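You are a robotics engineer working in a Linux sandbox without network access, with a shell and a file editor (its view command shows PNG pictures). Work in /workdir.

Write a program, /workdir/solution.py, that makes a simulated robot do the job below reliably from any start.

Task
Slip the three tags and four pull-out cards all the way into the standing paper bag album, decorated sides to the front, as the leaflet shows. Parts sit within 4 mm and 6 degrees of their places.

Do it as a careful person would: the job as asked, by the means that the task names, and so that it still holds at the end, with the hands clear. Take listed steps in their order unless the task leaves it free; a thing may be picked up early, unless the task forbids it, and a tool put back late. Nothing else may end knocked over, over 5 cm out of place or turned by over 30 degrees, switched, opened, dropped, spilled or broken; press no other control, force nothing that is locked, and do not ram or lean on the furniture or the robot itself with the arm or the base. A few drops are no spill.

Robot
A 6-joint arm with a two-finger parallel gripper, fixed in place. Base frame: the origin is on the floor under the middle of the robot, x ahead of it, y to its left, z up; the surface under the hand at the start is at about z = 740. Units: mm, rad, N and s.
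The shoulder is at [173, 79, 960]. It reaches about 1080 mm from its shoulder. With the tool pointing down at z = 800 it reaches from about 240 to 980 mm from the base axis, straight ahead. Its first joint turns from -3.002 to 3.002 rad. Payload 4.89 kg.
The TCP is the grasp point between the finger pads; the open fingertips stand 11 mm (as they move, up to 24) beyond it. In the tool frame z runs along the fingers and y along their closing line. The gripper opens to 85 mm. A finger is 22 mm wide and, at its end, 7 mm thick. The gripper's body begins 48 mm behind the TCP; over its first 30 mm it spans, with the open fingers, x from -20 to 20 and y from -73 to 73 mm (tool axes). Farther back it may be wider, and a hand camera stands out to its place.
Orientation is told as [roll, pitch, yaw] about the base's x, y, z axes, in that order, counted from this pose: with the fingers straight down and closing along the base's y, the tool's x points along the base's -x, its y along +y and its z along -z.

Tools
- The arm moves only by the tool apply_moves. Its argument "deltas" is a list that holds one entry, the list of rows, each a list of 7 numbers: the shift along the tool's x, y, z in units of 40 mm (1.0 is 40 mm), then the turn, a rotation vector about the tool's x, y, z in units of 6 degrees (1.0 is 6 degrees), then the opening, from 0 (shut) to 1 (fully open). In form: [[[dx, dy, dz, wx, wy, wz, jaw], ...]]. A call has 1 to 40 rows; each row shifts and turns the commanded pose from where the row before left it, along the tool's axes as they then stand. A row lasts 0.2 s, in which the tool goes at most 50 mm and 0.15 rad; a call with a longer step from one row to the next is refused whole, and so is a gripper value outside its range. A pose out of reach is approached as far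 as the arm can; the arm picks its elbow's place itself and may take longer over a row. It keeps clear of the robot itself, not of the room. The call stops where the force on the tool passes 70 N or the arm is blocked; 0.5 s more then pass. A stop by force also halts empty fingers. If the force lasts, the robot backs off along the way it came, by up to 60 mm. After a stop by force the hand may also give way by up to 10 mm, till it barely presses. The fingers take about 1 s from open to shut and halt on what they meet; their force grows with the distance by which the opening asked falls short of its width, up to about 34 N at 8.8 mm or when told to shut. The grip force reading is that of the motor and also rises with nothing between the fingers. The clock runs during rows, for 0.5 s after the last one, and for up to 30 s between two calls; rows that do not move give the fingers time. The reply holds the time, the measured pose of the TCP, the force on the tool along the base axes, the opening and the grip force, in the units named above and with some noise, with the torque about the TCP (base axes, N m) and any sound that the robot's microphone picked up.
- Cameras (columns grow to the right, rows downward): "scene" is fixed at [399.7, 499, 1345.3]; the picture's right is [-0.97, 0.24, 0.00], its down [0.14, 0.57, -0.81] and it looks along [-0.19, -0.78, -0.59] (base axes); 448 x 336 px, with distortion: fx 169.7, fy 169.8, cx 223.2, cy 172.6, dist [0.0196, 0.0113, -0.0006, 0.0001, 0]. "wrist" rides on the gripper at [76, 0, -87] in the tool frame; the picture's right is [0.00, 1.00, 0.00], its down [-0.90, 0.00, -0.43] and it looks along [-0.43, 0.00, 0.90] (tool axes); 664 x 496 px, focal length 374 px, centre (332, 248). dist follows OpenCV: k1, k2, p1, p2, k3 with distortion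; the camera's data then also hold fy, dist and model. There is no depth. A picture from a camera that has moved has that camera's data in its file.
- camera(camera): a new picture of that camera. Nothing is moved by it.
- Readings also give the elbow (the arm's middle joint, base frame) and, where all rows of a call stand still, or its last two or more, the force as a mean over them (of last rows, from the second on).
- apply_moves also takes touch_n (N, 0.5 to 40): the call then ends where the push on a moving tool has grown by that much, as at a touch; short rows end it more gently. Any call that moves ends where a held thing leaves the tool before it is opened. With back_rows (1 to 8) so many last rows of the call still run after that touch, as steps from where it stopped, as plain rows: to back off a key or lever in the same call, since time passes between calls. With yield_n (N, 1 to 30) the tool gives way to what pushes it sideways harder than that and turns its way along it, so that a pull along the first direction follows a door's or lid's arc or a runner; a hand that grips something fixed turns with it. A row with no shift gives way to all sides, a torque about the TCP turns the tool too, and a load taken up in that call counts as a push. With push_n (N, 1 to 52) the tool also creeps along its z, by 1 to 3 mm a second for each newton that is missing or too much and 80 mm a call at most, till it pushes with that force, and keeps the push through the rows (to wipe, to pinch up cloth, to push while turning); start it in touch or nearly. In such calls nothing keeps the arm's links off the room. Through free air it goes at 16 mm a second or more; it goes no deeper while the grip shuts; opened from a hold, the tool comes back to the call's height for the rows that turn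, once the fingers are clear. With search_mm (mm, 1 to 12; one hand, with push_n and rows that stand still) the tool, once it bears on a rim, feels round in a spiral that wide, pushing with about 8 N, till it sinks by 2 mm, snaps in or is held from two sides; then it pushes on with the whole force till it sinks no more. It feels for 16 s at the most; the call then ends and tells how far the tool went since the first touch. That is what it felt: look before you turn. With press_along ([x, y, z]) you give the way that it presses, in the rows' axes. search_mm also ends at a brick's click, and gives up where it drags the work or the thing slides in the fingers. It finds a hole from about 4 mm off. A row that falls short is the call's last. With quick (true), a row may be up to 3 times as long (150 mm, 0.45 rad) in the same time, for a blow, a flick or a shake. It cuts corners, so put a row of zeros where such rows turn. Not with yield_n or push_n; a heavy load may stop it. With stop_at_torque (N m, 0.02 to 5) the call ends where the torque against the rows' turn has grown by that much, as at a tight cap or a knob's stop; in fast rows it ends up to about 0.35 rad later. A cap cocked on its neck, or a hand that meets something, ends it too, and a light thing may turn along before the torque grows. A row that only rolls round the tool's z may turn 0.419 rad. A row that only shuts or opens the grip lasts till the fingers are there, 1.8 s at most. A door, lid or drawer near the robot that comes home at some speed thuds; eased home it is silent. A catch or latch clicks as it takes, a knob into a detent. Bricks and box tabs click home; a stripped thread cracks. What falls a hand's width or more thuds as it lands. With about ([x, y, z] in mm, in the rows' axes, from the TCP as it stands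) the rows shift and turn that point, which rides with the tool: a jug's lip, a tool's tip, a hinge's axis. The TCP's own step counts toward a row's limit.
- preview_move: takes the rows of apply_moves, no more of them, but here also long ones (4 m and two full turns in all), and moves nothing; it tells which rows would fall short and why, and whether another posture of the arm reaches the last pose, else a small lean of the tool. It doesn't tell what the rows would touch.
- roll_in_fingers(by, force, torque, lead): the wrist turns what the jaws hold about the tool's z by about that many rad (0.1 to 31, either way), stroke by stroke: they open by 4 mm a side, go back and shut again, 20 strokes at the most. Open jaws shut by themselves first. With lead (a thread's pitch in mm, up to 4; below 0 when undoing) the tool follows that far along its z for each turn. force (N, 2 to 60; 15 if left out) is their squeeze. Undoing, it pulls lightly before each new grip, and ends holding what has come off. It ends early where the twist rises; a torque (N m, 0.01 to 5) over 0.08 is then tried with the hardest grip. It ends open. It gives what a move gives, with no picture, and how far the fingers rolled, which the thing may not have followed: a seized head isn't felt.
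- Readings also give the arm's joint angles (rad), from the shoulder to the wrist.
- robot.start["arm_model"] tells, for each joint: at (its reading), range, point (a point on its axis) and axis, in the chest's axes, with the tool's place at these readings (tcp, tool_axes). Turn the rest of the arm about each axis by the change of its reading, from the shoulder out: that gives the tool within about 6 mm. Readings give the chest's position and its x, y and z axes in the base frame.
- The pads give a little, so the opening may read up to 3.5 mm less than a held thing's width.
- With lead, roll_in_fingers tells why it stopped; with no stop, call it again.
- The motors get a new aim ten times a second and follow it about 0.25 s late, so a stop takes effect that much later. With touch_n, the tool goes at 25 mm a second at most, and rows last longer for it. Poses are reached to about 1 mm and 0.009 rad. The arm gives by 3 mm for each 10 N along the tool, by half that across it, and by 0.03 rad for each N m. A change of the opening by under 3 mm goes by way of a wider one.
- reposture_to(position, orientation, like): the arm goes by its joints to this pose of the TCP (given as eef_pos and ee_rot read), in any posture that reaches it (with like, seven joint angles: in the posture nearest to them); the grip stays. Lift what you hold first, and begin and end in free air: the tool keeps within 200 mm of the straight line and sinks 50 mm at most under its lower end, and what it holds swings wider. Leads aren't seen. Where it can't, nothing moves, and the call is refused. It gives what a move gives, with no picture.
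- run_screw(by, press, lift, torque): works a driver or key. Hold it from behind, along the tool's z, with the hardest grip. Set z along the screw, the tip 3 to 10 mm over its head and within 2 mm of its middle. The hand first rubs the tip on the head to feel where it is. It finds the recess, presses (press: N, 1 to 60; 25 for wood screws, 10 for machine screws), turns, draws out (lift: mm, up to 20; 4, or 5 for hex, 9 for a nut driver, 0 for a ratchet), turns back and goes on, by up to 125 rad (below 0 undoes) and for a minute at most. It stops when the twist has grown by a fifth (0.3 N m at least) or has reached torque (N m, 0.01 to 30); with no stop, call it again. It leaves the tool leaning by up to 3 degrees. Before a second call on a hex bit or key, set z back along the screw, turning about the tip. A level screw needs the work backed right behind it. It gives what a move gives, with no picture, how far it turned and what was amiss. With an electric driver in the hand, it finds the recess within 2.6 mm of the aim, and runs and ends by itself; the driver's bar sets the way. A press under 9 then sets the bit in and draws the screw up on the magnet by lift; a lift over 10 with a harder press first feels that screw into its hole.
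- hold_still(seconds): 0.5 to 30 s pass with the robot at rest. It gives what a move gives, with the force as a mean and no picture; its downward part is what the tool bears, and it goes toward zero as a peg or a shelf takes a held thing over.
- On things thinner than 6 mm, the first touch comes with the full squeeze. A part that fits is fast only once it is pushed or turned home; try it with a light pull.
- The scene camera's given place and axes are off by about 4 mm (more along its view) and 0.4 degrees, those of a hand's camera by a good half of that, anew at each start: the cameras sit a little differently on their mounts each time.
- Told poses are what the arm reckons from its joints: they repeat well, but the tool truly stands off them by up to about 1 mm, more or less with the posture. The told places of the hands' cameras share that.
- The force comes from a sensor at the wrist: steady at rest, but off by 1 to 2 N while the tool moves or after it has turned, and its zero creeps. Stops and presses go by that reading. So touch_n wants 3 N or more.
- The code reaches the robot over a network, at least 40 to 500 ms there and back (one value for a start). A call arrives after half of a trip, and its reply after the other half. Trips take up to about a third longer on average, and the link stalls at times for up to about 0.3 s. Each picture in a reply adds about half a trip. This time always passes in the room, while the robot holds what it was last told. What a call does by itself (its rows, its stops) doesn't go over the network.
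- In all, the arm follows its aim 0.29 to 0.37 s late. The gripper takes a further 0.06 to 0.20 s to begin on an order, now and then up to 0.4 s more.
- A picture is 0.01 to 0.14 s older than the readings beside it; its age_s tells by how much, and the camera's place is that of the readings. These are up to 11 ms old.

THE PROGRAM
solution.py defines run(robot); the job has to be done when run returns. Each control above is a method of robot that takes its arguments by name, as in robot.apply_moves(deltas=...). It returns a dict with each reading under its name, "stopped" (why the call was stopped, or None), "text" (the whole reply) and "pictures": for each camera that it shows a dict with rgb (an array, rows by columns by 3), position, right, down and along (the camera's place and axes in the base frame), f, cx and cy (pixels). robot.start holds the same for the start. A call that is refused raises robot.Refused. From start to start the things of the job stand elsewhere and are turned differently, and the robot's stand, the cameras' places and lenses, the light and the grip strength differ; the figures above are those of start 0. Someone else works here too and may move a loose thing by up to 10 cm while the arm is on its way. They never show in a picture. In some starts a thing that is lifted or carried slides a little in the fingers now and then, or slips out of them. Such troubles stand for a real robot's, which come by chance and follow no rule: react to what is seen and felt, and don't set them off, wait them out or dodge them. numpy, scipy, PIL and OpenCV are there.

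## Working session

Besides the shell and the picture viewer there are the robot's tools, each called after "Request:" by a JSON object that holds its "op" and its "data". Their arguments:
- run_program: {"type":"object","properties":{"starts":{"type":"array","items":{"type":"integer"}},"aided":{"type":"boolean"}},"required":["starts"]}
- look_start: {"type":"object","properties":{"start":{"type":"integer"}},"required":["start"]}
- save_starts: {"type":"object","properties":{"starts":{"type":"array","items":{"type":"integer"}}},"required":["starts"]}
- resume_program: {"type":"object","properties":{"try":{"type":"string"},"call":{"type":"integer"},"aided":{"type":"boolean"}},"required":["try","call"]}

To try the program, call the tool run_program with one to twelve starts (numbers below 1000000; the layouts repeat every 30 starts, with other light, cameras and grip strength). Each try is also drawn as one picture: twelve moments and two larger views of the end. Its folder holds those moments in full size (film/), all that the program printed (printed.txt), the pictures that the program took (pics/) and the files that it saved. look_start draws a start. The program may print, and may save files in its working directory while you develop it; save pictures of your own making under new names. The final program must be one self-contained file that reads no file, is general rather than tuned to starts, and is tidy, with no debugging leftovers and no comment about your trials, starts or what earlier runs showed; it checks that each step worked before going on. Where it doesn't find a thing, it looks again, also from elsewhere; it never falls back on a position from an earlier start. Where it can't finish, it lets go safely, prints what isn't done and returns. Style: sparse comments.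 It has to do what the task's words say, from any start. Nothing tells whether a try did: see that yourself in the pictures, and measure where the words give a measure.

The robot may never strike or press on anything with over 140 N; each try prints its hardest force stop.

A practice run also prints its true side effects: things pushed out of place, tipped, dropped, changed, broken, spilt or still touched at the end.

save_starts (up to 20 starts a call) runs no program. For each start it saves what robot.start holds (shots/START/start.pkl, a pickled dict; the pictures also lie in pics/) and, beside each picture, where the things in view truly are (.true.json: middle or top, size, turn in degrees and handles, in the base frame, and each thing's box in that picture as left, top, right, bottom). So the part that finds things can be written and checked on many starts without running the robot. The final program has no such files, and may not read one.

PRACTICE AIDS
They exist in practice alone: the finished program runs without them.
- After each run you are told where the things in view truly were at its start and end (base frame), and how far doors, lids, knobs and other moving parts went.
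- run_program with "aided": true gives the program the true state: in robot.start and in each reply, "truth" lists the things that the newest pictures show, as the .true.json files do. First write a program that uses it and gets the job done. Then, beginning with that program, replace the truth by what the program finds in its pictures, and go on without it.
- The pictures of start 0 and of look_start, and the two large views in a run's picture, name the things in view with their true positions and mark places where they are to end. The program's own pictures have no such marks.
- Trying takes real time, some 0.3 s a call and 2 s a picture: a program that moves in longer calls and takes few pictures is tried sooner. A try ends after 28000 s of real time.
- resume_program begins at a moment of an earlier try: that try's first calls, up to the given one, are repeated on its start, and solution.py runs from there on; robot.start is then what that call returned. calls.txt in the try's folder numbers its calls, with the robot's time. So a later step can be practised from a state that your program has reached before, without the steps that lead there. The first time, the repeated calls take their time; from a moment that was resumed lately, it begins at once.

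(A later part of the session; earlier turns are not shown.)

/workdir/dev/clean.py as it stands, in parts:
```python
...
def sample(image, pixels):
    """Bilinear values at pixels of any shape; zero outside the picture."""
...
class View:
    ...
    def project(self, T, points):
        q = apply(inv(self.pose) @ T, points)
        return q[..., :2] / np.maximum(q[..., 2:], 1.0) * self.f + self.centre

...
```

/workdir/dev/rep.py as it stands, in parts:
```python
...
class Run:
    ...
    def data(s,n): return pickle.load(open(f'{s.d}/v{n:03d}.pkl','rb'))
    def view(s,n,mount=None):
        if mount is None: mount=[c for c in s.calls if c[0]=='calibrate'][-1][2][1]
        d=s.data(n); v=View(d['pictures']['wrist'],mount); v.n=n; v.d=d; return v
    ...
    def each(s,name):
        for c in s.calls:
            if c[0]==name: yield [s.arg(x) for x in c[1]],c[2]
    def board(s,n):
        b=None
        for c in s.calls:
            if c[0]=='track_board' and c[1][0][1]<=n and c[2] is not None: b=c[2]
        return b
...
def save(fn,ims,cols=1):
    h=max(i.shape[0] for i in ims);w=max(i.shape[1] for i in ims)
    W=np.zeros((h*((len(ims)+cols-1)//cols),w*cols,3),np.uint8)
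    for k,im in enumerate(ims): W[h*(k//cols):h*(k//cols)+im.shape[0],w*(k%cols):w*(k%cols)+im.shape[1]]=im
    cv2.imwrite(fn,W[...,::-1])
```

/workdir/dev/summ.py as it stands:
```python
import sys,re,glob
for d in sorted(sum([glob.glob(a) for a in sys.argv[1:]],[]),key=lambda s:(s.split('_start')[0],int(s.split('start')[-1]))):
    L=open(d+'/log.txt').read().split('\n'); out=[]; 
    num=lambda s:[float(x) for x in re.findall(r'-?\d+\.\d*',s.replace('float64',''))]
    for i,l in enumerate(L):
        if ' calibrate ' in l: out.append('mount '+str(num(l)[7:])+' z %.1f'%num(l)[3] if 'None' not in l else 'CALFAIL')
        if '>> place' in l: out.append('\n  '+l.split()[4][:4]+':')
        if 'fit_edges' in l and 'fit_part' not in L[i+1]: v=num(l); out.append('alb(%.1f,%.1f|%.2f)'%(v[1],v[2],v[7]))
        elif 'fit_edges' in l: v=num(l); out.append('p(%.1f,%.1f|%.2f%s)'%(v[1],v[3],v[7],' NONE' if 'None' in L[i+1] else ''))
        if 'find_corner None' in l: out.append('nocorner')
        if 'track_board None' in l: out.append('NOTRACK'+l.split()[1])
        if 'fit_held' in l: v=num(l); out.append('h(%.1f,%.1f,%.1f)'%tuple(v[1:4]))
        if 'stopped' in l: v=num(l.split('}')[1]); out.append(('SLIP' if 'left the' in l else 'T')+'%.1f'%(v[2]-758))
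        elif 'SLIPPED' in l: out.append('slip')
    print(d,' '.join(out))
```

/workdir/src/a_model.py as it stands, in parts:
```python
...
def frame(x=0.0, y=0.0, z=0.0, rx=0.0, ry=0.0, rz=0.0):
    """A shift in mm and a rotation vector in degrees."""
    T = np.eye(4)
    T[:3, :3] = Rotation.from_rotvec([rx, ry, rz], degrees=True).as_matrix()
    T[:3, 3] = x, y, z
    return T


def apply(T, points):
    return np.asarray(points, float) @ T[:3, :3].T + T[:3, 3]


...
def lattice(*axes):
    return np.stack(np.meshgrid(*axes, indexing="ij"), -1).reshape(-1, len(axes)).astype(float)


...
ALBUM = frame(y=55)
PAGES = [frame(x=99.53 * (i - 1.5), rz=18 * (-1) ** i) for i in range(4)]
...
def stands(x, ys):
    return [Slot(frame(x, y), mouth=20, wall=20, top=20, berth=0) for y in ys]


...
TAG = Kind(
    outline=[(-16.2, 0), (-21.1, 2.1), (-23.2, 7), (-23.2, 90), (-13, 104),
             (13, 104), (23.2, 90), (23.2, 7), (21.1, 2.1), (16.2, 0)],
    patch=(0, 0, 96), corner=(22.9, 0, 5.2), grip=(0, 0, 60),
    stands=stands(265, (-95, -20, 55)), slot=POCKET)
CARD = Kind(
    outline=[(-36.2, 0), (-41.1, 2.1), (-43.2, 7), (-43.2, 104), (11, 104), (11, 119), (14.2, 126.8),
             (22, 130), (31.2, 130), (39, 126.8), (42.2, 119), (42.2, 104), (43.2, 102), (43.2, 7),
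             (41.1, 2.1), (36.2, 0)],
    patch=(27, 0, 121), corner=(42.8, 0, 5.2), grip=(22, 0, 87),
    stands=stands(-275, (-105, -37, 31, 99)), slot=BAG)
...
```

Request:
{"op": "run_program", "data": {"starts": [0,6,8,10,13,18,21], "aided": true}}

```text
start 0: the program ran to its end; ended at 374 s after 212 calls; force stops 0; side effects: none; picture: runs/015_start0/film.png
truly, at the start (base frame, mm): floral pull-out middle [661.0, 205.0, 823.0], turned -90.0 degrees; fern pull-out middle [525.0, 205.0, 823.0], turned -90.0 degrees; dotted pull-out middle [729.0, 205.0, 823.0], turned -90.0 degrees; striped pull-out middle [593.0, 205.0, 823.0], turned -90.0 degrees; lace bookmark middle [533.0, -335.0, 810.0], turned -90.0 degrees; daisy bookmark middle [684.0, -335.0, 810.0], turned -90.0 degrees; button bookmark middle [609.0, -335.0, 810.0], turned -90.0 degrees
truly, at the end (base frame, mm): floral pull-out middle [686.0, 79.0, 827.0], turned -72.0 degrees; fern pull-out middle [684.0, -21.0, 827.0], turned -108.0 degrees; dotted pull-out middle [684.0, -118.0, 827.0], turned -72.0 degrees; striped pull-out middle [685.0, -220.0, 827.0], turned -108.0 degrees; lace bookmark middle [672.0, 97.0, 842.0], turned -72.0 degrees; daisy bookmark middle [685.0, 1.0, 842.0], turned -108.0 degrees; button bookmark middle [673.0, -103.0, 842.0], turned -72.0 degrees; zigzag bag album middle [683.0, -69.0, 816.0], turned -90.0 degrees; pocket project board middle [630.0, -70.0, 759.0], turned -90.0 degrees
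All tags and cards are in the album.

start 6: the program ran to its end; ended at 391 s after 214 calls; force stops 0; side effects: none; picture: runs/015_start6/film.png
truly, at the start (base frame, mm): floral pull-out middle [661.0, 205.0, 823.0], turned -90.0 degrees; fern pull-out middle [525.0, 205.0, 823.0], turned -90.0 degrees; dotted pull-out middle [729.0, 205.0, 823.0], turned -90.0 degrees; striped pull-out middle [593.0, 205.0, 823.0], turned -90.0 degrees; lace bookmark middle [533.0, -335.0, 810.0], turned -90.0 degrees; daisy bookmark middle [684.0, -335.0, 810.0], turned -90.0 degrees; button bookmark middle [609.0, -335.0, 810.0], turned -90.0 degrees
truly, at the end (base frame, mm): floral pull-out middle [686.0, 80.0, 827.0], turned -72.0 degrees; fern pull-out middle [685.0, -20.0, 827.0], turned -108.0 degrees; dotted pull-out middle [684.0, -117.0, 827.0], turned -72.0 degrees; striped pull-out middle [685.0, -218.0, 827.0], turned -108.0 degrees; lace bookmark middle [672.0, 97.0, 842.0], turned -72.0 degrees; daisy bookmark middle [684.0, 1.0, 842.0], turned -108.0 degrees; button bookmark middle [673.0, -102.0, 842.0], turned -72.0 degrees; zigzag bag album middle [683.0, -69.0, 816.0], turned -90.0 degrees; pocket project board middle [630.0, -70.0, 759.0], turned -90.0 degrees
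All tags and cards are in the album.

start 8: the program ran to its end; ended at 75 s after 48 calls; force stops 0; side effects: none; picture: runs/015_start8/film.png
truly, at the start (base frame, mm): floral pull-out middle [661.0, 155.0, 823.0], turned -90.0 degrees; fern pull-out middle [525.0, 155.0, 823.0], turned -90.0 degrees; dotted pull-out middle [729.0, 155.0, 823.0], turned -90.0 degrees; striped pull-out middle [593.0, 155.0, 823.0], turned -90.0 degrees; lace bookmark middle [533.0, -385.0, 810.0], turned -90.0 degrees; daisy bookmark middle [684.0, -385.0, 810.0], turned -90.0 degrees; button bookmark middle [609.0, -385.0, 810.0], turned -90.0 degrees; zigzag bag album middle [683.0, -120.0, 816.0], turned -90.0 degrees; pocket project board middle [630.0, -120.0, 759.0], turned -90.0 degrees
truly, at the end (base frame, mm): floral pull-out middle [661.0, 155.0, 823.0], turned -90.0 degrees; fern pull-out middle [525.0, 155.0, 823.0], turned -90.0 degrees; dotted pull-out middle [729.0, 155.0, 823.0], turned -90.0 degrees; striped pull-out middle [593.0, 155.0, 823.0], turned -90.0 degrees; lace bookmark middle [653.0, -16.0, 796.0], turned -79.0 degrees; daisy bookmark middle [684.0, -385.0, 810.0], turned -90.0 degrees; button bookmark middle [609.0, -385.0, 810.0], turned -90.0 degrees; zigzag bag album middle [683.0, -120.0, 816.0], turned -90.0 degrees
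Stopped: the lace tag is not in its stand. Not in the album: lace tag, daisy tag, button tag, floral card, fern card, dotted card, striped card.

start 10: the program ran to its end; ended at 291 s after 174 calls; force stops 0; side effects: pull red is still touched; picture: runs/015_start10/film.png
truly, at the start (base frame, mm): floral pull-out middle [661.0, 205.0, 823.0], turned -90.0 degrees; fern pull-out middle [525.0, 205.0, 823.0], turned -90.0 degrees; dotted pull-out middle [729.0, 205.0, 823.0], turned -90.0 degrees; striped pull-out middle [593.0, 205.0, 823.0], turned -90.0 degrees; lace bookmark middle [533.0, -335.0, 810.0], turned -90.0 degrees; daisy bookmark middle [684.0, -335.0, 810.0], turned -90.0 degrees; button bookmark middle [609.0, -335.0, 810.0], turned -90.0 degrees; zigzag bag album middle [683.0, -70.0, 816.0], turned -90.0 degrees; pocket project board middle [630.0, -70.0, 759.0], turned -90.0 degrees
truly, at the end (base frame, mm): floral pull-out middle [683.0, 83.0, 1036.0], turned -71.0 degrees; fern pull-out middle [525.0, 205.0, 823.0], turned -90.0 degrees; dotted pull-out middle [729.0, 205.0, 823.0], turned -90.0 degrees; striped pull-out middle [593.0, 205.0, 823.0], turned -90.0 degrees; lace bookmark middle [672.0, 94.0, 842.0], turned -72.0 degrees; daisy bookmark middle [684.0, 2.0, 842.0], turned -108.0 degrees; zigzag bag album middle [683.0, -70.0, 816.0], turned -90.0 degrees; pocket project board middle [630.0, -70.0, 759.0], turned -90.0 degrees; album pocket leaflet middle [925.0, -83.0, 873.0], turned -89.0 degrees
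Stopped: the floral card does not go in. Not in the album: floral card, fern card, dotted card, striped card.

start 13: the program ran to its end; ended at 405 s after 228 calls; force stops 0; side effects: none; picture: runs/015_start13/film.png
truly, at the start (base frame, mm): floral pull-out middle [661.0, 205.0, 823.0], turned -90.0 degrees; fern pull-out middle [525.0, 205.0, 823.0], turned -90.0 degrees; dotted pull-out middle [729.0, 205.0, 823.0], turned -90.0 degrees; striped pull-out middle [593.0, 205.0, 823.0], turned -90.0 degrees; lace bookmark middle [533.0, -335.0, 810.0], turned -90.0 degrees; daisy bookmark middle [684.0, -335.0, 810.0], turned -90.0 degrees; button bookmark middle [609.0, -335.0, 810.0], turned -90.0 degrees; zigzag bag album middle [683.0, -70.0, 816.0], turned -90.0 degrees; pocket project board middle [630.0, -70.0, 759.0], turned -90.0 degrees
truly, at the end (base frame, mm): fern pull-out middle [684.0, -21.0, 827.0], turned -108.0 degrees; striped pull-out middle [615.0, -69.0, 768.0], turned 167.0 degrees; lace bookmark middle [672.0, 96.0, 842.0], turned -72.0 degrees; daisy bookmark middle [684.0, 0.0, 842.0], turned -108.0 degrees; cloth middle [624.0, 433.0, 746.0], its own corners [[486.0, 535.0, 743.0], [485.0, 328.0, 745.0], [775.0, 353.0, 741.0], [761.0, 492.0, 741.0]], 59% lying open
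Stopped: the striped card is not in its stand. Not in the album: striped card.

start 18: the program ran to its end; ended at 365 s after 225 calls; force stops 0; side effects: none; picture: runs/015_start18/film.png
truly, at the start (base frame, mm): floral pull-out middle [661.0, 105.0, 823.0], turned -90.0 degrees; fern pull-out middle [525.0, 105.0, 823.0], turned -90.0 degrees; dotted pull-out middle [729.0, 105.0, 823.0], turned -90.0 degrees; striped pull-out middle [593.0, 105.0, 823.0], turned -90.0 degrees; lace bookmark middle [533.0, -435.0, 810.0], turned -90.0 degrees; daisy bookmark middle [683.0, -435.0, 810.0], turned -90.0 degrees; button bookmark middle [609.0, -435.0, 810.0], turned -90.0 degrees; cloth middle [624.0, 333.0, 746.0], its own corners [[486.0, 435.0, 743.0], [485.0, 228.0, 745.0], [775.0, 253.0, 741.0], [762.0, 391.0, 741.0]], 59% lying open
truly, at the end (base frame, mm): floral pull-out middle [685.0, -19.0, 827.0], turned -72.0 degrees; dotted pull-out middle [686.0, -219.0, 827.0], turned -72.0 degrees; striped pull-out middle [649.0, -188.0, 820.0], turned -100.0 degrees; lace bookmark middle [672.0, -5.0, 842.0], turned -72.0 degrees; daisy bookmark middle [684.0, -99.0, 842.0], turned -108.0 degrees; button bookmark middle [673.0, -204.0, 842.0], turned -72.0 degrees; cloth middle [624.0, 333.0, 746.0], its own corners [[486.0, 435.0, 743.0], [485.0, 228.0, 745.0], [775.0, 253.0, 741.0], [762.0, 391.0, 741.0]], 59% lying open
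Stopped: the striped card is not in its stand. Not in the album: striped card.

start 21: the program ran to its end; ended at 367 s after 215 calls; force stops 0; side effects: none; picture: runs/015_start21/film.png
truly, at the start (base frame, mm): floral pull-out middle [711.0, 155.0, 823.0], turned -90.0 degrees; fern pull-out middle [575.0, 155.0, 823.0], turned -90.0 degrees; dotted pull-out middle [779.0, 155.0, 823.0], turned -90.0 degrees; striped pull-out middle [643.0, 155.0, 823.0], turned -90.0 degrees; lace bookmark middle [583.0, -385.0, 810.0], turned -90.0 degrees; daisy bookmark middle [734.0, -385.0, 810.0], turned -90.0 degrees; button bookmark middle [659.0, -385.0, 810.0], turned -90.0 degrees; zigzag bag album middle [733.0, -120.0, 816.0], turned -90.0 degrees; pocket project board middle [680.0, -120.0, 759.0], turned -90.0 degrees
truly, at the end (base frame, mm): striped pull-out middle [699.0, -49.0, 815.0], turned -100.0 degrees; lace bookmark middle [722.0, 46.0, 842.0], turned -72.0 degrees; daisy bookmark middle [736.0, -50.0, 842.0], turned -108.0 degrees; cloth middle [674.0, 383.0, 746.0], its own corners [[536.0, 486.0, 743.0], [535.0, 278.0, 745.0], [825.0, 303.0, 741.0], [811.0, 442.0, 741.0]], 59% lying open
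Stopped: the striped card is not in its stand. Not in the album: striped card.
```

```bash
cd /workdir && python3 dev/summ.py 'runs/015_*' | sed 's/alb([^)]*) //g'
```

```text
runs/015_start0 mount [-0.81, -0.79, 1.1, 0.06, 0.19, 0.13] z 758.1 
  lace: p(-0.9,0.0|0.93) p(0.5,0.0|0.93) h(0.0,-0.4,-4.9) p(-0.9,0.0|1.00) p(-1.0,0.0|1.00) 
  dais: p(0.4,0.0|0.93) p(0.8,-0.0|1.00) h(-0.0,0.3,0.7) p(0.1,0.0|0.95) p(0.6,0.0|0.91) 
  butt: p(0.4,0.0|0.96) p(-0.3,0.0|1.00) h(0.0,0.5,-5.2) p(-0.4,0.0|0.91) p(-0.6,0.0|0.91) 
  flor: p(0.5,0.0|0.91) p(1.0,0.0|0.91) h(-0.3,0.4,1.1) p(0.7,0.0|0.86) p(1.1,0.0|0.93) 
  fern: p(0.4,-0.0|0.89) p(0.4,-0.0|0.87) h(0.1,0.4,-0.1) p(1.1,0.0|1.00) p(0.2,-0.0|0.93) 
  dott: p(0.3,0.0|0.81) p(0.5,0.0|0.83) NOTRACK#69 h(0.1,0.5,-0.0) p(-1.5,0.0|0.93) p(-2.2,0.0|1.00) 
  stri: p(0.5,0.0|0.94) p(0.9,-0.0|0.91) h(-0.2,0.5,0.5) p(0.7,-0.0|1.00) p(0.6,-0.0|0.93)
runs/015_start6 mount [-0.81, -0.57, -2.8, -0.12, -0.3, 0.01] z 759.1 
  lace: p(-1.2,0.0|0.96) p(-1.6,0.0|0.89) h(0.0,-0.7,-6.9) p(-0.4,0.0|1.00) p(-0.8,0.0|0.95) 
  dais: p(0.4,0.0|0.96) p(0.6,0.0|1.00) h(0.0,0.2,-36.2) T151.1 p(1.1,0.0|0.91) p(1.2,0.0|0.95) 
  butt: p(0.4,-0.0|1.00) p(-0.5,0.0|1.00) h(0.0,0.1,-1.5) p(-0.1,0.0|1.00) p(0.2,-0.0|1.00) 
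  flor: p(0.7,0.0|0.91) p(1.1,0.0|0.94) h(-0.4,0.1,1.2) p(0.0,0.0|1.00) p(0.2,0.0|1.00) 
  fern: p(0.4,0.0|0.81) p(-1.0,0.0|0.77) h(0.3,0.1,-1.6) p(0.6,0.0|1.00) p(0.2,-0.0|1.00) 
  dott: p(-0.3,0.0|0.74) p(-0.9,0.0|0.72) NOTRACK#70 h(4.8,0.2,-3.1) p(-1.9,0.0|1.00) p(-2.0,0.0|1.00) 
  stri: p(0.6,0.0|0.98) p(0.9,0.0|0.96) h(5.8,0.2,-2.0) p(-1.0,-0.0|1.00) p(-1.2,0.0|1.00)
runs/015_start8 mount [-1.11, -2.0, 4.42, 0.08, 0.08, -0.06] z 758.0 
  lace: p(-0.8,0.0|0.93) p(0.3,0.0|0.96) SLIP263.8 p(3.1,0.0|0.18 NONE) p(3.4,0.0|0.18 NONE) p(3.1,-0.0|0.23 NONE) p(0.8,0.0|0.36 NONE) p(-0.2,0.0|0.36 NONE) p(1.7,0.0|0.43 NONE)
runs/015_start10 mount [-1.05, -1.21, -4.01, -0.0, -0.18, -0.09] z 759.4 
  lace: p(-1.1,-0.0|0.93) p(1.1,0.0|0.82) p(-0.9,0.0|0.89) h(0.0,0.3,-30.8) p(0.6,0.0|1.00) p(0.9,0.0|1.00) 
  dais: p(0.6,-0.0|1.00) p(0.8,0.0|1.00) h(-0.0,0.3,1.1) p(-0.8,0.0|0.95) p(-0.6,-0.0|0.95) 
  butt: p(0.1,0.0|0.96) p(-0.7,0.0|1.00) h(0.0,0.2,-1.9) p(-0.1,0.0|1.00) p(0.1,0.0|1.00) 
  flor: p(0.5,0.0|0.96) p(0.8,0.0|0.96) h(6.4,-0.5,-14.2) T243.2 h(6.6,-0.5,-14.3) T243.1 h(7.0,-0.5,-13.6) T242.3 h(6.7,-0.5,-14.0) T243.4 h(6.8,-0.5,-13.7) T243.0 h(6.8,-0.5,-14.2) T248.0 h(11.5,-0.5,-16.3) T245.0
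runs/015_start13 mount [-0.32, 1.28, 3.59, -0.04, -0.07, -0.07] z 758.6 
  lace: p(-0.9,0.0|0.93) p(0.3,0.0|0.96) h(0.0,-0.8,-3.1) p(-1.0,-0.0|1.00) p(-1.4,0.0|0.95) 
  dais: p(0.4,0.0|0.96) p(0.6,0.0|1.00) h(0.0,0.2,-3.5) p(0.5,0.0|1.00) p(1.1,0.0|0.91) 
  butt: p(0.3,0.0|0.96) p(-0.5,0.0|1.00) h(0.0,0.5,-1.5) p(0.0,0.0|0.95) p(0.1,0.0|1.00) 
  flor: p(0.4,0.0|0.94) p(0.9,0.0|0.91) h(-0.3,0.1,1.1) p(0.4,0.0|1.00) p(1.0,0.0|0.93) 
  fern: p(0.4,0.0|0.85) p(-0.9,0.0|0.77) h(0.4,0.1,-1.2) p(1.1,-0.0|0.93) p(0.2,0.0|1.00) 
  dott: p(-0.4,0.0|0.72) p(-1.1,0.0|0.77) NOTRACK#69 h(3.9,0.6,-3.7) p(0.5,-0.0|1.00) p(0.4,0.0|1.00) 
  stri: p(0.4,0.0|0.96) p(0.9,0.0|0.94) SLIP286.9 p(2.4,0.0|0.96) p(2.5,0.0|0.96) SLIP291.4 p(-3.4,0.0|0.14 NONE) p(-2.0,-0.0|0.21 NONE) p(2.7,-0.0|0.07 NONE) p(0.5,0.0|0.19 NONE) p(3.5,0.0|0.21 NONE) p(1.0,-0.0|0.19 NONE)
runs/015_start18 mount [-1.15, -1.15, 1.89, -0.19, -0.1, 0.12] z 758.4 
  lace: p(-0.8,0.0|0.89) p(0.5,0.0|0.96) h(0.0,-0.9,-2.2) p(-0.1,0.0|1.00) p(0.0,-0.0|0.95) 
  dais: p(0.6,0.0|0.96) p(0.8,0.0|1.00) h(-0.0,-0.0,0.7) p(-0.7,0.0|0.95) p(-0.0,-0.0|0.86) 
  butt: p(0.4,0.0|0.96) p(-0.3,0.0|0.96) h(0.0,-0.2,-1.1) p(-0.1,0.0|0.91) p(-0.1,0.0|0.91) 
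  flor: p(0.6,0.0|0.91) p(1.0,0.0|0.89) h(-0.2,0.1,1.1) p(-2.0,0.0|1.00) p(-1.4,-0.0|0.93) 
  fern: p(0.4,0.0|0.85) p(0.6,0.0|0.83) h(0.0,0.1,0.1) T221.0 h(5.0,0.2,-1.9) p(-0.9,0.0|0.79) p(-0.9,0.0|0.93) 
  dott: p(0.3,0.0|0.79) p(-0.8,0.0|0.72) NOTRACK#73 h(0.3,0.1,-0.7) p(-0.7,-0.0|1.00) p(-1.3,0.0|0.93) 
  stri: p(0.7,0.0|0.94) p(1.2,0.0|0.91) SLIP291.2 p(-2.9,0.0|0.21 NONE) p(-2.5,0.0|0.29 NONE) p(-1.5,0.0|0.07 NONE) p(2.0,0.0|0.21 NONE) p(-1.2,0.0|0.21 NONE) p(1.5,0.0|0.19 NONE)
runs/015_start21 mount [-1.31, 2.58, -4.32, 0.03, -0.39, -0.15] z 758.1 
  lace: p(-1.1,0.0|0.86) p(-1.4,0.0|0.86) h(0.0,-1.1,-7.9) p(-1.2,0.0|1.00) p(-1.3,0.0|1.00) 
  dais: p(0.4,-0.0|1.00) p(0.7,0.0|1.00) h(0.0,-0.2,-3.6) p(0.3,0.0|1.00) p(0.8,0.0|1.00) 
  butt: p(0.3,0.0|1.00) p(-0.5,0.0|1.00) h(0.0,0.0,-1.2) p(-0.3,0.0|1.00) p(-0.3,0.0|1.00) 
  flor: p(0.5,-0.0|0.94) p(0.7,0.0|0.98) h(-0.0,-0.0,1.0) p(0.9,0.0|1.00) p(1.0,0.0|0.93) 
  fern: p(-0.3,0.0|0.77) p(-1.2,0.0|0.77) h(0.7,0.0,-2.0) p(0.7,0.0|1.00) p(1.3,0.0|0.93) 
  dott: p(-0.4,0.0|0.74) p(-0.9,0.0|0.72) NOTRACK#69 h(0.7,0.0,-1.9) p(-0.2,-0.0|1.00) p(0.0,0.0|1.00) 
  stri: p(0.5,0.0|0.94) p(0.7,0.0|0.98) SLIP293.4 p(-3.4,0.0|0.21 NONE) p(-2.9,0.0|0.29 NONE) p(-2.1,0.0|0.14 NONE) p(2.4,0.0|0.21 NONE) p(0.7,0.0|0.19 NONE) p(0.8,-0.0|0.15 NONE)
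```

```bash
cd /workdir && for s in 13 18 21; do echo == $s; awk '/>> place striped/,0' runs/015_start$s/log.txt | grep -E 'move|>> (take|insert)' | cut -c1-230 | sed -n 4,11p; done; echo; awk '/>> place lace/,0' runs/015_start8/log.txt | grep -E 'move|>> (take|insert)' | cut -c1-230 | sed -n 5,12p
```

```text
== 13
 343.4 #78 >> take striped card
 345.4 #78 move 4 {} [594.2, 181.9, 955.0] F [0.1, -0.2, 0.2] T [0.02, 0.0, -0.01] open 32.1 [] 
 350.5 #79 move 19 {'touch_n': 5} [594.2, 181.8, 868.9] F [0.4, 0.2, -0.1] T [-0.01, 0.05, 0.01] open 32.1 [] 
 352.5 #79 move 2 {} [594.2, 181.9, 868.9] F [0.0, -0.1, 0.3] T [0.04, 0.06, 0.0] open 1.5 [] 
 355.7 #80 move 9 {} [593.3, 181.5, 1044.9] F [-0.2, -0.5, -0.5] T [0.08, -0.05, 0.0] open 0.0 ['stopped in row 9: the held thing left the tool; the commanded pose is '] SLIPPED
 357.3 #80 move 2 {} [593.3, 181.5, 1044.8] F [0.0, -0.3, -0.5] T [0.05, 0.0, 0.01] open 9.9 [] 
 360.9 #80 move 14 {} [730.9, -70.1, 1059.1] F [2.3, -0.8, 1.5] T [0.16, 0.17, -0.01] open 85.3 [] 
 365.1 #81 move 14 {} [482.9, 202.3, 980.3] F [0.7, -1.2, -0.3] T [0.15, 0.06, 0.05] open 85.3 [] 
== 18
 330.4 #82 >> take striped card
 332.1 #82 move 4 {} [593.3, 82.8, 954.6] F [0.3, 0.0, -0.1] T [0.01, 0.03, 0.01] open 32.0 [] 
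 336.7 #83 move 18 {'touch_n': 5} [593.3, 82.9, 869.9] F [0.0, -0.1, -0.6] T [0.02, 0.01, 0.02] open 32.0 [] 
 338.4 #83 move 2 {} [593.2, 82.8, 869.8] F [0.3, -0.6, -0.2] T [0.1, -0.02, -0.01] open 1.4 [] 
 341.1 #84 move 9 {} [592.4, 83.1, 1048.5] F [-0.8, -0.7, -1.4] T [0.12, -0.12, 0.01] open 1.4 [] 
 341.1 #84 >> insert striped card
 344.4 #84 move 12 {} [639.7, -327.3, 1049.2] F [0.2, -0.7, -0.2] T [0.13, 0.03, 0.01] open 0.0 ['heard: thud', 'stopped in row 12: the held thing left the tool; the commanded pose is'] SLIPPED
 345.5 #84 move 2 {} [641.0, -327.3, 1047.0] F [0.5, -0.4, 0.0] T [0.07, 0.06, -0.01] open 0.0 [] 
== 21
 330.0 #78 >> take striped card
 331.9 #78 move 4 {} [642.9, 133.1, 954.1] F [-0.4, -0.3, -0.5] T [0.04, -0.06, 0.01] open 32.0 [] 
 336.6 #79 move 18 {'touch_n': 5} [643.3, 133.1, 869.6] F [0.8, -0.2, 0.9] T [0.04, 0.12, 0.01] open 32.0 [] 
 338.3 #79 move 2 {} [643.1, 133.1, 869.5] F [-0.2, -0.4, 0.5] T [0.05, 0.13, -0.03] open 1.5 [] 
 341.4 #80 move 10 {} [643.0, 133.4, 1047.8] F [0.3, 0.2, -0.2] T [-0.03, 0.04, -0.01] open 1.5 [] 
 341.4 #80 >> insert striped card
 344.2 #80 move 12 {} [681.2, -211.6, 1051.4] F [0.6, 0.8, 2.1] T [-0.15, 0.14, -0.04] open 0.0 ['heard: thud', 'stopped in row 11: the held thing left the tool; the commanded pose is'] SLIPPED
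 345.6 #80 move 3 {} [690.7, -276.2, 1044.2] F [0.6, 0.5, 0.4] T [-0.07, 0.12, -0.01] open 0.0 [] 

  36.6 #11 >> take lace tag
  38.8 #11 move 5 {} [535.9, -383.7, 927.5] F [2.7, -1.3, -3.3] T [0.2, 0.39, 0.07] open 31.6 [] 
  43.6 #12 move 19 {'touch_n': 5} [535.8, -384.4, 842.7] F [0.7, 0.3, 0.2] T [-0.04, 0.11, 0.03] open 31.6 [] 
  45.6 #12 move 2 {} [535.7, -384.3, 842.6] F [0.3, 0.8, -0.1] T [-0.13, 0.07, 0.02] open 3.2 [] 
  48.6 #13 move 10 {} [535.6, -385.1, 1020.7] F [0.0, 0.6, -0.5] T [-0.09, 0.01, 0.0] open 3.2 [] 
  48.6 #13 >> insert lace tag
  52.2 #13 move 12 {} [634.7, 33.8, 1021.8] F [0.8, 0.1, -0.7] T [-0.01, 0.13, -0.01] open 0.0 ['heard: thud', 'stopped in row 12: the held thing left the tool; the commanded pose is'] SLIPPED
  53.4 #13 move 2 {} [635.7, 33.6, 1020.3] F [0.5, 0.2, -0.6] T [-0.01, 0.08, 0.01] open 0.0 [] 
```

```bash
cd /workdir && grep -E 'move|>> (take|insert)' runs/015_start0/log.txt | awk '/>> take striped/,0' | cut -c1-200; grep -h -A0 'left the' runs/01[0145]*/log.txt | cut -c1-100; grep -c 'left the' runs/01[0145]*/log.txt | grep -v ':0'
```

```text
 332.4 #78 >> take striped card
 334.3 #78 move 4 {} [593.8, 182.4, 954.8] F [-0.6, -0.3, -0.3] T [0.06, -0.11, -0.03] open 32.5 [] 
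 339.3 #79 move 19 {'touch_n': 5} [593.6, 182.2, 870.4] F [0.0, 0.3, 0.2] T [-0.04, -0.01, 0.01] open 32.5 [] 
 341.1 #79 move 2 {} [593.6, 182.3, 870.4] F [0.2, 0.1, 0.5] T [-0.01, 0.08, -0.01] open 1.8 [] 
 344.1 #80 move 10 {} [593.5, 181.0, 1048.5] F [-0.2, 0.3, -0.4] T [-0.04, -0.03, 0.01] open 1.8 [] 
 344.1 #80 >> insert striped card
 347.4 #80 move 12 {} [640.5, -229.1, 1045.6] F [-0.2, 0.9, 0.0] T [-0.11, -0.01, 0.0] open 1.8 [] 
 350.4 #81 move 9 {} [678.2, -239.4, 1018.0] F [-0.3, -0.1, 0.5] T [0.01, -0.03, 0.01] open 1.8 [] 
 353.4 #82 move 9 {'touch_n': 3} [677.0, -239.4, 994.7] F [0.1, -0.2, -0.2] T [0.01, -0.01, 0.01] open 1.8 [] 
 358.7 #83 move 20 {'touch_n': 3} [678.8, -239.8, 971.3] F [-0.5, -0.1, 0.1] T [0.0, -0.06, 0.01] open 1.8 [] 
 363.9 #84 move 20 {'touch_n': 3.5} [678.4, -240.5, 900.0] F [0.1, 0.2, -0.3] T [-0.02, 0.03, 0.0] open 1.8 [] 
 365.3 #84 move 2 {} [678.4, -240.5, 900.0] F [-0.3, -0.1, -0.5] T [0.02, -0.02, 0.0] open 10.1 [] 
 367.4 #84 move 7 {} [678.2, -240.4, 977.7] F [0.1, -0.3, -0.8] T [0.05, 0.02, -0.03] open 10.1 [] 
 369.0 #84 move 4 {} [580.3, -187.3, 977.8] F [1.0, 0.1, -0.1] T [0.01, 0.13, -0.02] open 85.0 [] 
 370.8 #85 move 3 {} [566.0, -229.5, 978.1] F [0.6, 1.1, 0.3] T [-0.13, 0.11, -0.04] open 85.0 [] 
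 373.6 #86 move 8 {} [566.8, -229.6, 1108.2] F [0.2, 0.6, -0.2] T [-0.08, 0.05, -0.03] open 85.0 [] 
  92.7 #22 move 10 {} [684.6, -436.1, 930.8] F [-1.6, 1.2, 1.0] T [-0.16, -0.17, -0.01] open 0.0 ['s
--
 296.9 #66 move 9 {} [728.7, 78.2, 1053.2] F [-0.7, 1.0, -0.2] T [-0.13, -0.08, -0.01] open 0.0 ['st
--
  48.7 #12 move 10 {} [535.4, -333.9, 942.5] F [0.1, -0.2, 0.0] T [0.07, 0.02, 0.0] open 0.0 ['stopp
--
 142.1 #30 move 9 {} [659.8, -385.0, 955.5] F [-0.7, 0.4, 0.3] T [-0.03, -0.07, -0.03] open 0.0 ['st
--
 293.6 #62 move 9 {} [575.6, 128.6, 1008.2] F [0.2, -0.2, -0.2] T [0.05, 0.03, 0.02] open 0.0 ['stop
--
 312.7 #66 move 9 {} [574.2, 127.0, 1004.8] F [-0.2, -0.3, 1.0] T [0.02, 0.02, -0.02] open 0.0 ['sto
--
  56.4 #13 move 12 {} [622.8, 5.9, 1026.3] F [0.9, 2.2, 0.0] T [-0.18, 0.09, -0.02] open 0.0 ['stopp
--
 355.7 #80 move 9 {} [593.3, 181.5, 1044.9] F [-0.2, -0.5, -0.5] T [0.08, -0.05, 0.0] open 0.0 ['sto
--
 382.1 #85 move 12 {} [629.2, -121.1, 1049.4] F [0.3, -2.1, -0.3] T [0.22, 0.02, -0.01] open 0.0 ['h
--
 344.4 #84 move 12 {} [639.7, -327.3, 1049.2] F [0.2, -0.7, -0.2] T [0.13, 0.03, 0.01] open 0.0 ['he
--
 344.2 #80 move 12 {} [681.2, -211.6, 1051.4] F [0.6, 0.8, 2.1] T [-0.15, 0.14, -0.04] open 0.0 ['he
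--
  52.2 #13 move 12 {} [634.7, 33.8, 1021.8] F [0.8, 0.1, -0.7] T [-0.01, 0.13, -0.01] open 0.0 ['hea
runs/010_start18/log.txt:2
runs/011_start13/log.txt:1
runs/011_start21/log.txt:3
runs/011_start6/log.txt:1
runs/015_start13/log.txt:2
runs/015_start18/log.txt:1
runs/015_start21/log.txt:1
runs/015_start8/log.txt:1
```

```bash
cd /workdir && cat dev/mont.py; cat > /tmp/a.py <<'E'
exec(open('/workdir/dev/rep.py').read())
ims=[]
for s in (8,13,18,21):
    r=Run(f'runs/015_start{s}'); n=len(glob.glob(r.d+'/v*.pkl'))
    ims.append(r.data(n-4)['pictures']['wrist']['rgb'])
    print(s,n,[ (t) for t in r.data(n-4)['truth'] if 'lace' in t['name'] or 'striped' in t['name']][:1])
save('/tmp/m.png',ims,2)
E
python3 /tmp/a.py
```

```text
import sys,pickle,numpy as np,cv2
# usage: mont.py out cols scale rot files...
out,cols,scale,rot=sys.argv[1],int(sys.argv[2]),float(sys.argv[3]),int(sys.argv[4])
ims=[]
for f in sys.argv[5:]:
    if f.endswith('.pkl'):
        d=pickle.load(open(f,'rb')); d=d['pictures']['wrist'] if 'pictures' in d else d; im=d['rgb'][...,::-1]
    else: im=cv2.imread(f)
    im=np.ascontiguousarray(np.rot90(im,rot))
    im=cv2.resize(im,None,fx=scale,fy=scale,interpolation=cv2.INTER_CUBIC if scale>1 else cv2.INTER_AREA)
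    cv2.putText(im,f.split('/')[-1],(5,15),0,0.5,(0,255,0),1)
    ims.append(im)
h=max(i.shape[0] for i in ims);w=max(i.shape[1] for i in ims)
W=np.zeros((h*((len(ims)+cols-1)//cols),w*cols,3),np.uint8)
for k,im in enumerate(ims): W[h*(k//cols):h*(k//cols)+im.shape[0],w*(k%cols):w*(k%cols)+im.shape[1]]=im
cv2.imwrite(out,W)
8 22 [{'name': 'striped pull-out', 'centre': [593.0, 155.0, 823.0], 'size': [87.0, 130.0, 2.0], 'yaw': -90.0, 'tilt': 90, 'foot_top_z': [758.0, 888.0]}]
13 94 [{'name': 'striped pull-out', 'centre': [615.0, -69.0, 768.0], 'size': [87.0, 130.0, 2.0], 'yaw': 167.0, 'tilt': 12, 'foot_top_z': [758.0, 778.0]}]
18 93 [{'name': 'striped pull-out', 'centre': [649.0, -188.0, 820.0], 'size': [87.0, 130.0, 2.0], 'yaw': -100.0, 'tilt': 72, 'foot_top_z': [758.0, 882.0]}]
21 89 [{'name': 'striped pull-out', 'centre': [699.0, -49.0, 815.0], 'size': [87.0, 130.0, 2.0], 'yaw': -100.0, 'tilt': 60, 'foot_top_z': [758.0, 872.0]}]
```

View /tmp/m.png

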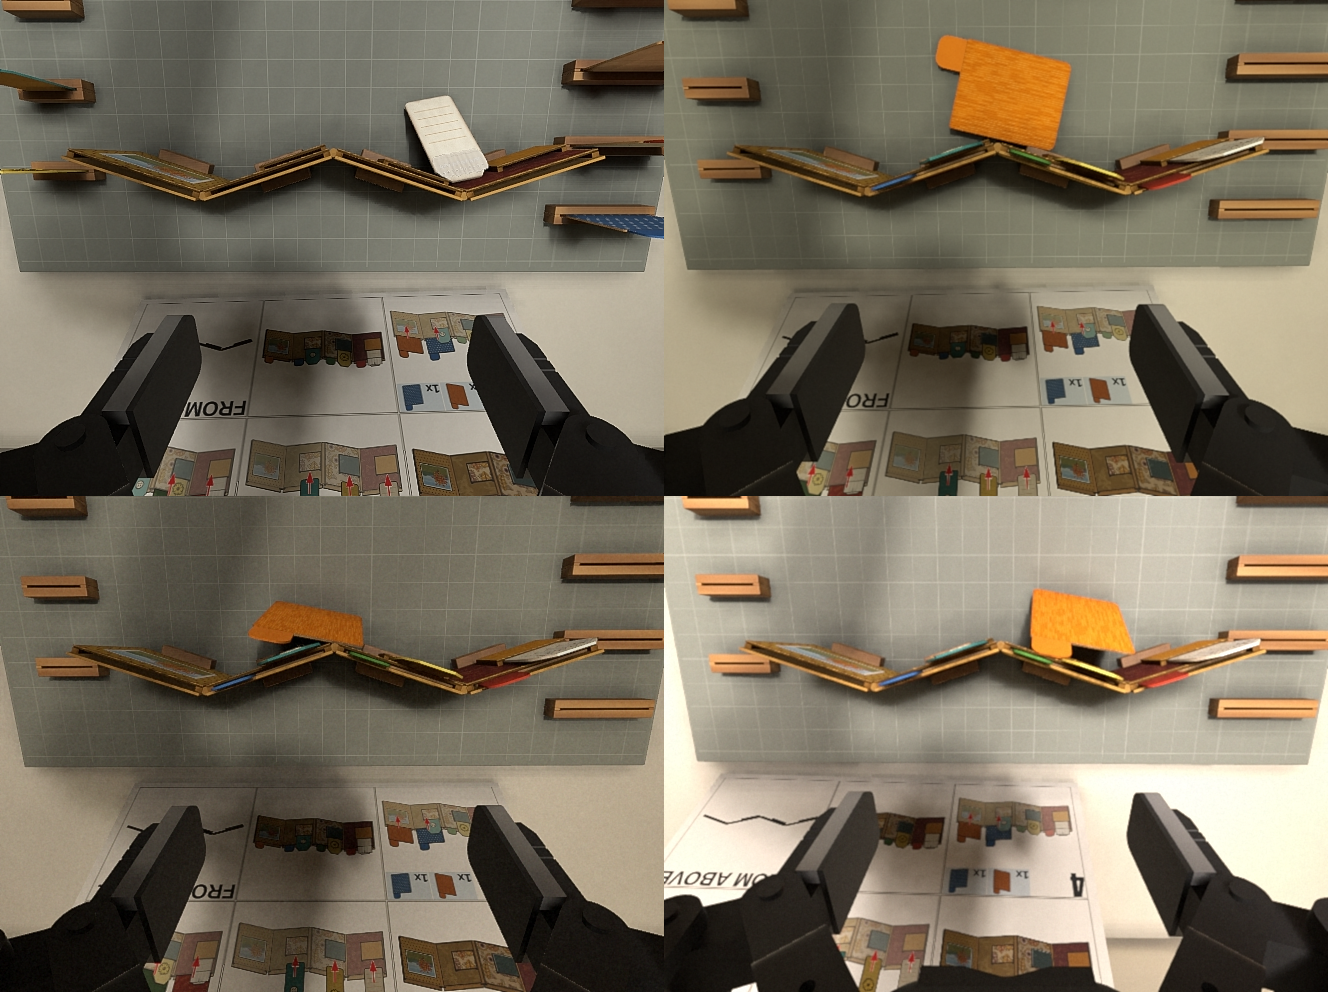

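```bash
cd /workdir && cat > /tmp/a.py <<'E'
exec(open('/workdir/dev/rep.py').read())
r=Run('runs/015_start13'); N=94
def rect(v,T,xr,yr,k=5):
    xs=np.arange(xr[0],xr[1],1/k); ys=np.arange(yr[1],yr[0],-1/k)
    P=lattice(ys,xs,[0])[:,[1,0,2]].reshape(len(ys),len(xs),3)
    im=np.ascontiguousarray((255*(sample(v.rgb,v.project(T,P))/255)**0.7).astype(np.uint8))
    for x in range(-100,101,10):
        for y in range(-100,101,10): cv2.circle(im,(int((x-xr[0])*k),int((yr[1]-y)*k)),2 if x==0 and y==0 else 1,(0,255,255),-1)
    return im
ims=[]
v=r.view(N-3); B=r.board(N-3)
ims.append(rect(v,B@CARD.stands[1].frame@frame(z=20),(-60,60),(-20,25)))
ims.append(rect(v,B@CARD.stands[0].frame@frame(z=20),(-60,60),(-20,25)))
v=r.view(N-4); B=r.board(N-4)
ims.append(rect(v,B@TAG.stands[1].frame@frame(z=20),(-60,60),(-20,25)))
ims.append(rect(v,B@CARD.stands[3].frame@frame(z=20),(-60,60),(-20,25)))
r=Run('runs/015_start8'); v=r.view(18); B=r.board(18)
for i in (2,3):
  ims.append(rect(v,B@ALBUM@PAGES[i]@frame(z=16),(-60,60),(-25,20)))
save('/tmp/m.png',ims,2)
# creep vs truth
for s in (0,21):
    r=Run(f'runs/015_start{s}')
    for (v,T,part),res in r.each('fit_held'):
        t=[t for t in v.d['truth'] if part.name.split()[0] in t['name']]
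        c=(0,0,52 if part.kind is TAG else 65)
        print(s,part.name,'nominal',apply(T,c)-t[0]['centre'],'fit',apply(res,c)-t[0]['centre'],v.d['opening']) if t else None
E
python3 /tmp/a.py
```

```text
0 lace tag nominal [ 1.25 -0.34  3.39] fit [ 0.99 -0.41 -1.49] 3.1
0 daisy tag nominal [ 0.59 -0.73  0.16] fit [ 0.83 -0.81  0.9 ] 3.1
0 button tag nominal [1.18 0.14 2.79] fit [ 1.53  0.26 -2.4 ] 3.5
0 floral card nominal [-0.01 -1.17  0.01] fit [ 0.2  -1.01  1.17] 1.8
0 fern card nominal [-0.12 -0.17  1.12] fit [ 0.11 -0.3   1.03] 1.8
0 dotted card nominal [-0.23 -0.56 -0.49] fit [ 0.11 -0.51 -0.49] 1.8
0 striped card nominal [ 0.22 -0.76  0.85] fit [ 0.56 -0.8   1.3 ] 1.8
21 lace tag nominal [0.7  1.18 6.93] fit [-0.    0.95 -0.94] 3.6
21 daisy tag nominal [ 0.89 -0.49  2.8 ] fit [ 0.7  -0.43 -0.85] 3.2
21 button tag nominal [1.04 0.38 0.63] fit [ 1.04  0.39 -0.61] 3.6
21 floral card nominal [ 0.56 -0.78 -0.17] fit [ 0.56 -0.78  0.79] 1.5
21 fern card nominal [-0.43  1.24  0.5 ] fit [-0.5   1.   -1.46] 1.5
21 dotted card nominal [-0.57  1.13 -0.38] fit [-0.49  0.9  -2.3 ] 1.5
```

View /tmp/m.png

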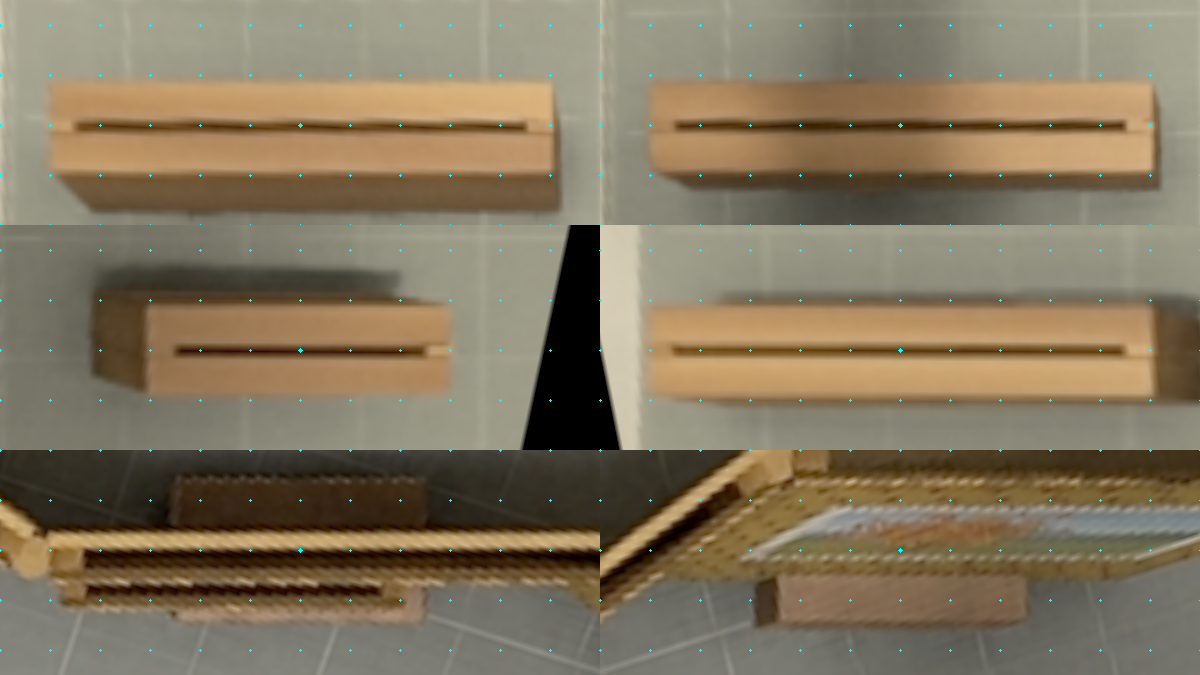

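```bash
cd /workdir && ls runs/015_start0/film | head -20; python3 - <<'E'
import cv2,glob,numpy as np
fs=sorted(glob.glob('/workdir/runs/015_start0/film/*.png'))
ims=[cv2.imread(f) for f in fs]; print([i.shape for i in ims][:2])
cv2.imwrite('/tmp/m.png',np.hstack([ims[2],ims[5]]))
E
```

```text
00_0s.png
01_20s.png
02_53s.png
03_74s.png
04_96s.png
05_126s.png
06_151s.png
07_190s.png
08_223s.png
09_264s.png
10_332s.png
11_374s.png
[(400, 640, 3), (400, 640, 3)]
```

View /tmp/m.png

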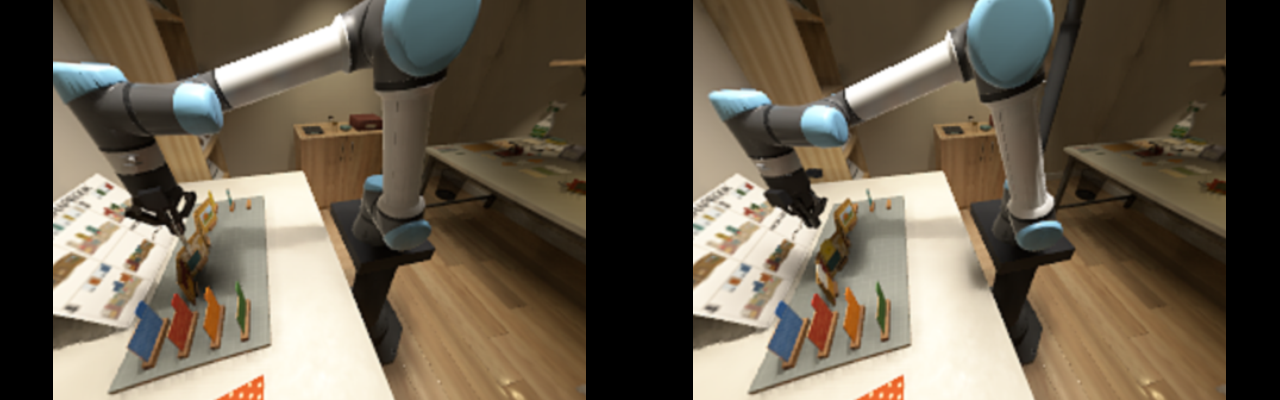

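```bash
cd /workdir && cat > dev/ik.py <<'E'
exec(open('/workdir/dev/rep.py').read())
st=pickle.load(open(sorted(glob.glob('/workdir/shots/*/start.pkl'))[0],'rb')); M=st['arm_model']
E
cat dev/ik.py > /tmp/a.py; cat >> /tmp/a.py <<'E'
print(M)
for f in sorted(glob.glob('/workdir/shots/*/start.pkl'))[:20:3]:
    s=pickle.load(open(f,'rb')); m=s['arm_model']; print(f.split('/')[-2], [v for k,v in s.items() if 'chest p' in k], str(m)[:140])
E
python3 /tmp/a.py
```

```text
{'at': [-0.96098, -0.25412, 0.0, 1.76889, 1.51495, 1.57097, -0.96168], 'range': [[-2.96706, 2.96706], [-1.65806, 1.95477], [0.0, 0.0], [0.03491, 2.86234], [-1.15192, 4.76475], [-2.96706, 2.96706], [-3.05433, 3.05433]], 'point': [[60.0, 0.0, 0.0], [173.1, 79.0, 0.0], [173.1, 79.0, 0.0], [4.6, 91.6, 411.4], [228.7, -229.3, 433.3], [332.8, -156.5, 433.3], [390.1, -238.5, 333.3]], 'axis': [[0.0, 0.0, 1.0], [0.8198, 0.5727, 0.0], [0.0, 0.0, 0.0], [0.8198, 0.5727, 0.0], [-0.8198, -0.5727, 0.0], [-0.5727, 0.8198, -0.0001], [-0.0001, -0.0002, -1.0]], 'slides': [False, False, False, False, False, False, False], 'tcp': [390.1, -238.5, 191.2], 'tool_axes': [[-1.0, -0.0006, 0.0001], [-0.0006, 1.0, -0.0002], [-0.0001, -0.0002, -1.0]]}
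0 [[0.1, 0.2, 960.0]] {'at': [-0.96098, -0.25412, 0.0, 1.76889, 1.51495, 1.57097, -0.96168], 'range': [[-2.96706, 2.96706], [-1.65806, 1.95477], [0.0, 0.0], [0.03
11 [[0.1, -0.1, 960.1]] {'at': [-0.47159, 0.04067, 0.0, 1.61617, 1.65702, 1.57062, -0.47176], 'range': [[-2.96706, 2.96706], [-1.65806, 1.95477], [0.0, 0.0], [0.034
14 [[-0.1, -0.1, 960.1]] {'at': [0.40265, 0.08535, 0.0, 1.56451, 1.65195, 1.5708, 0.403], 'range': [[-2.96706, 2.96706], [-1.65806, 1.95477], [0.0, 0.0], [0.03491, 2
17 [[0.1, 0.0, 959.9]] {'at': [-0.09058, -0.00716, 0.0, 1.7558, 1.74987, 1.57149, -0.09163], 'range': [[-2.96706, 2.96706], [-1.65806, 1.95477], [0.0, 0.0], [0.034
2 [[-0.0, 0.0, 960.0]] {'at': [-0.86987, -0.05794, 0.0, 1.72892, 1.67045, 1.57202, -0.87371], 'range': [[-2.96706, 2.96706], [-1.65806, 1.95477], [0.0, 0.0], [0.03
22 [[0.1, -0.0, 960.0]] {'at': [-1.01369, 0.1665, 0.0, 1.53275, 1.69716, 1.5701, -1.01299], 'range': [[-2.96706, 2.96706], [-1.65806, 1.95477], [0.0, 0.0], [0.03491
25 [[-0.2, -0.1, 960.0]] {'at': [-0.56043, 0.09844, 0.0, 1.61268, 1.71077, 1.57115, -0.56077], 'range': [[-2.96706, 2.96706], [-1.65806, 1.95477], [0.0, 0.0], [0.034
```

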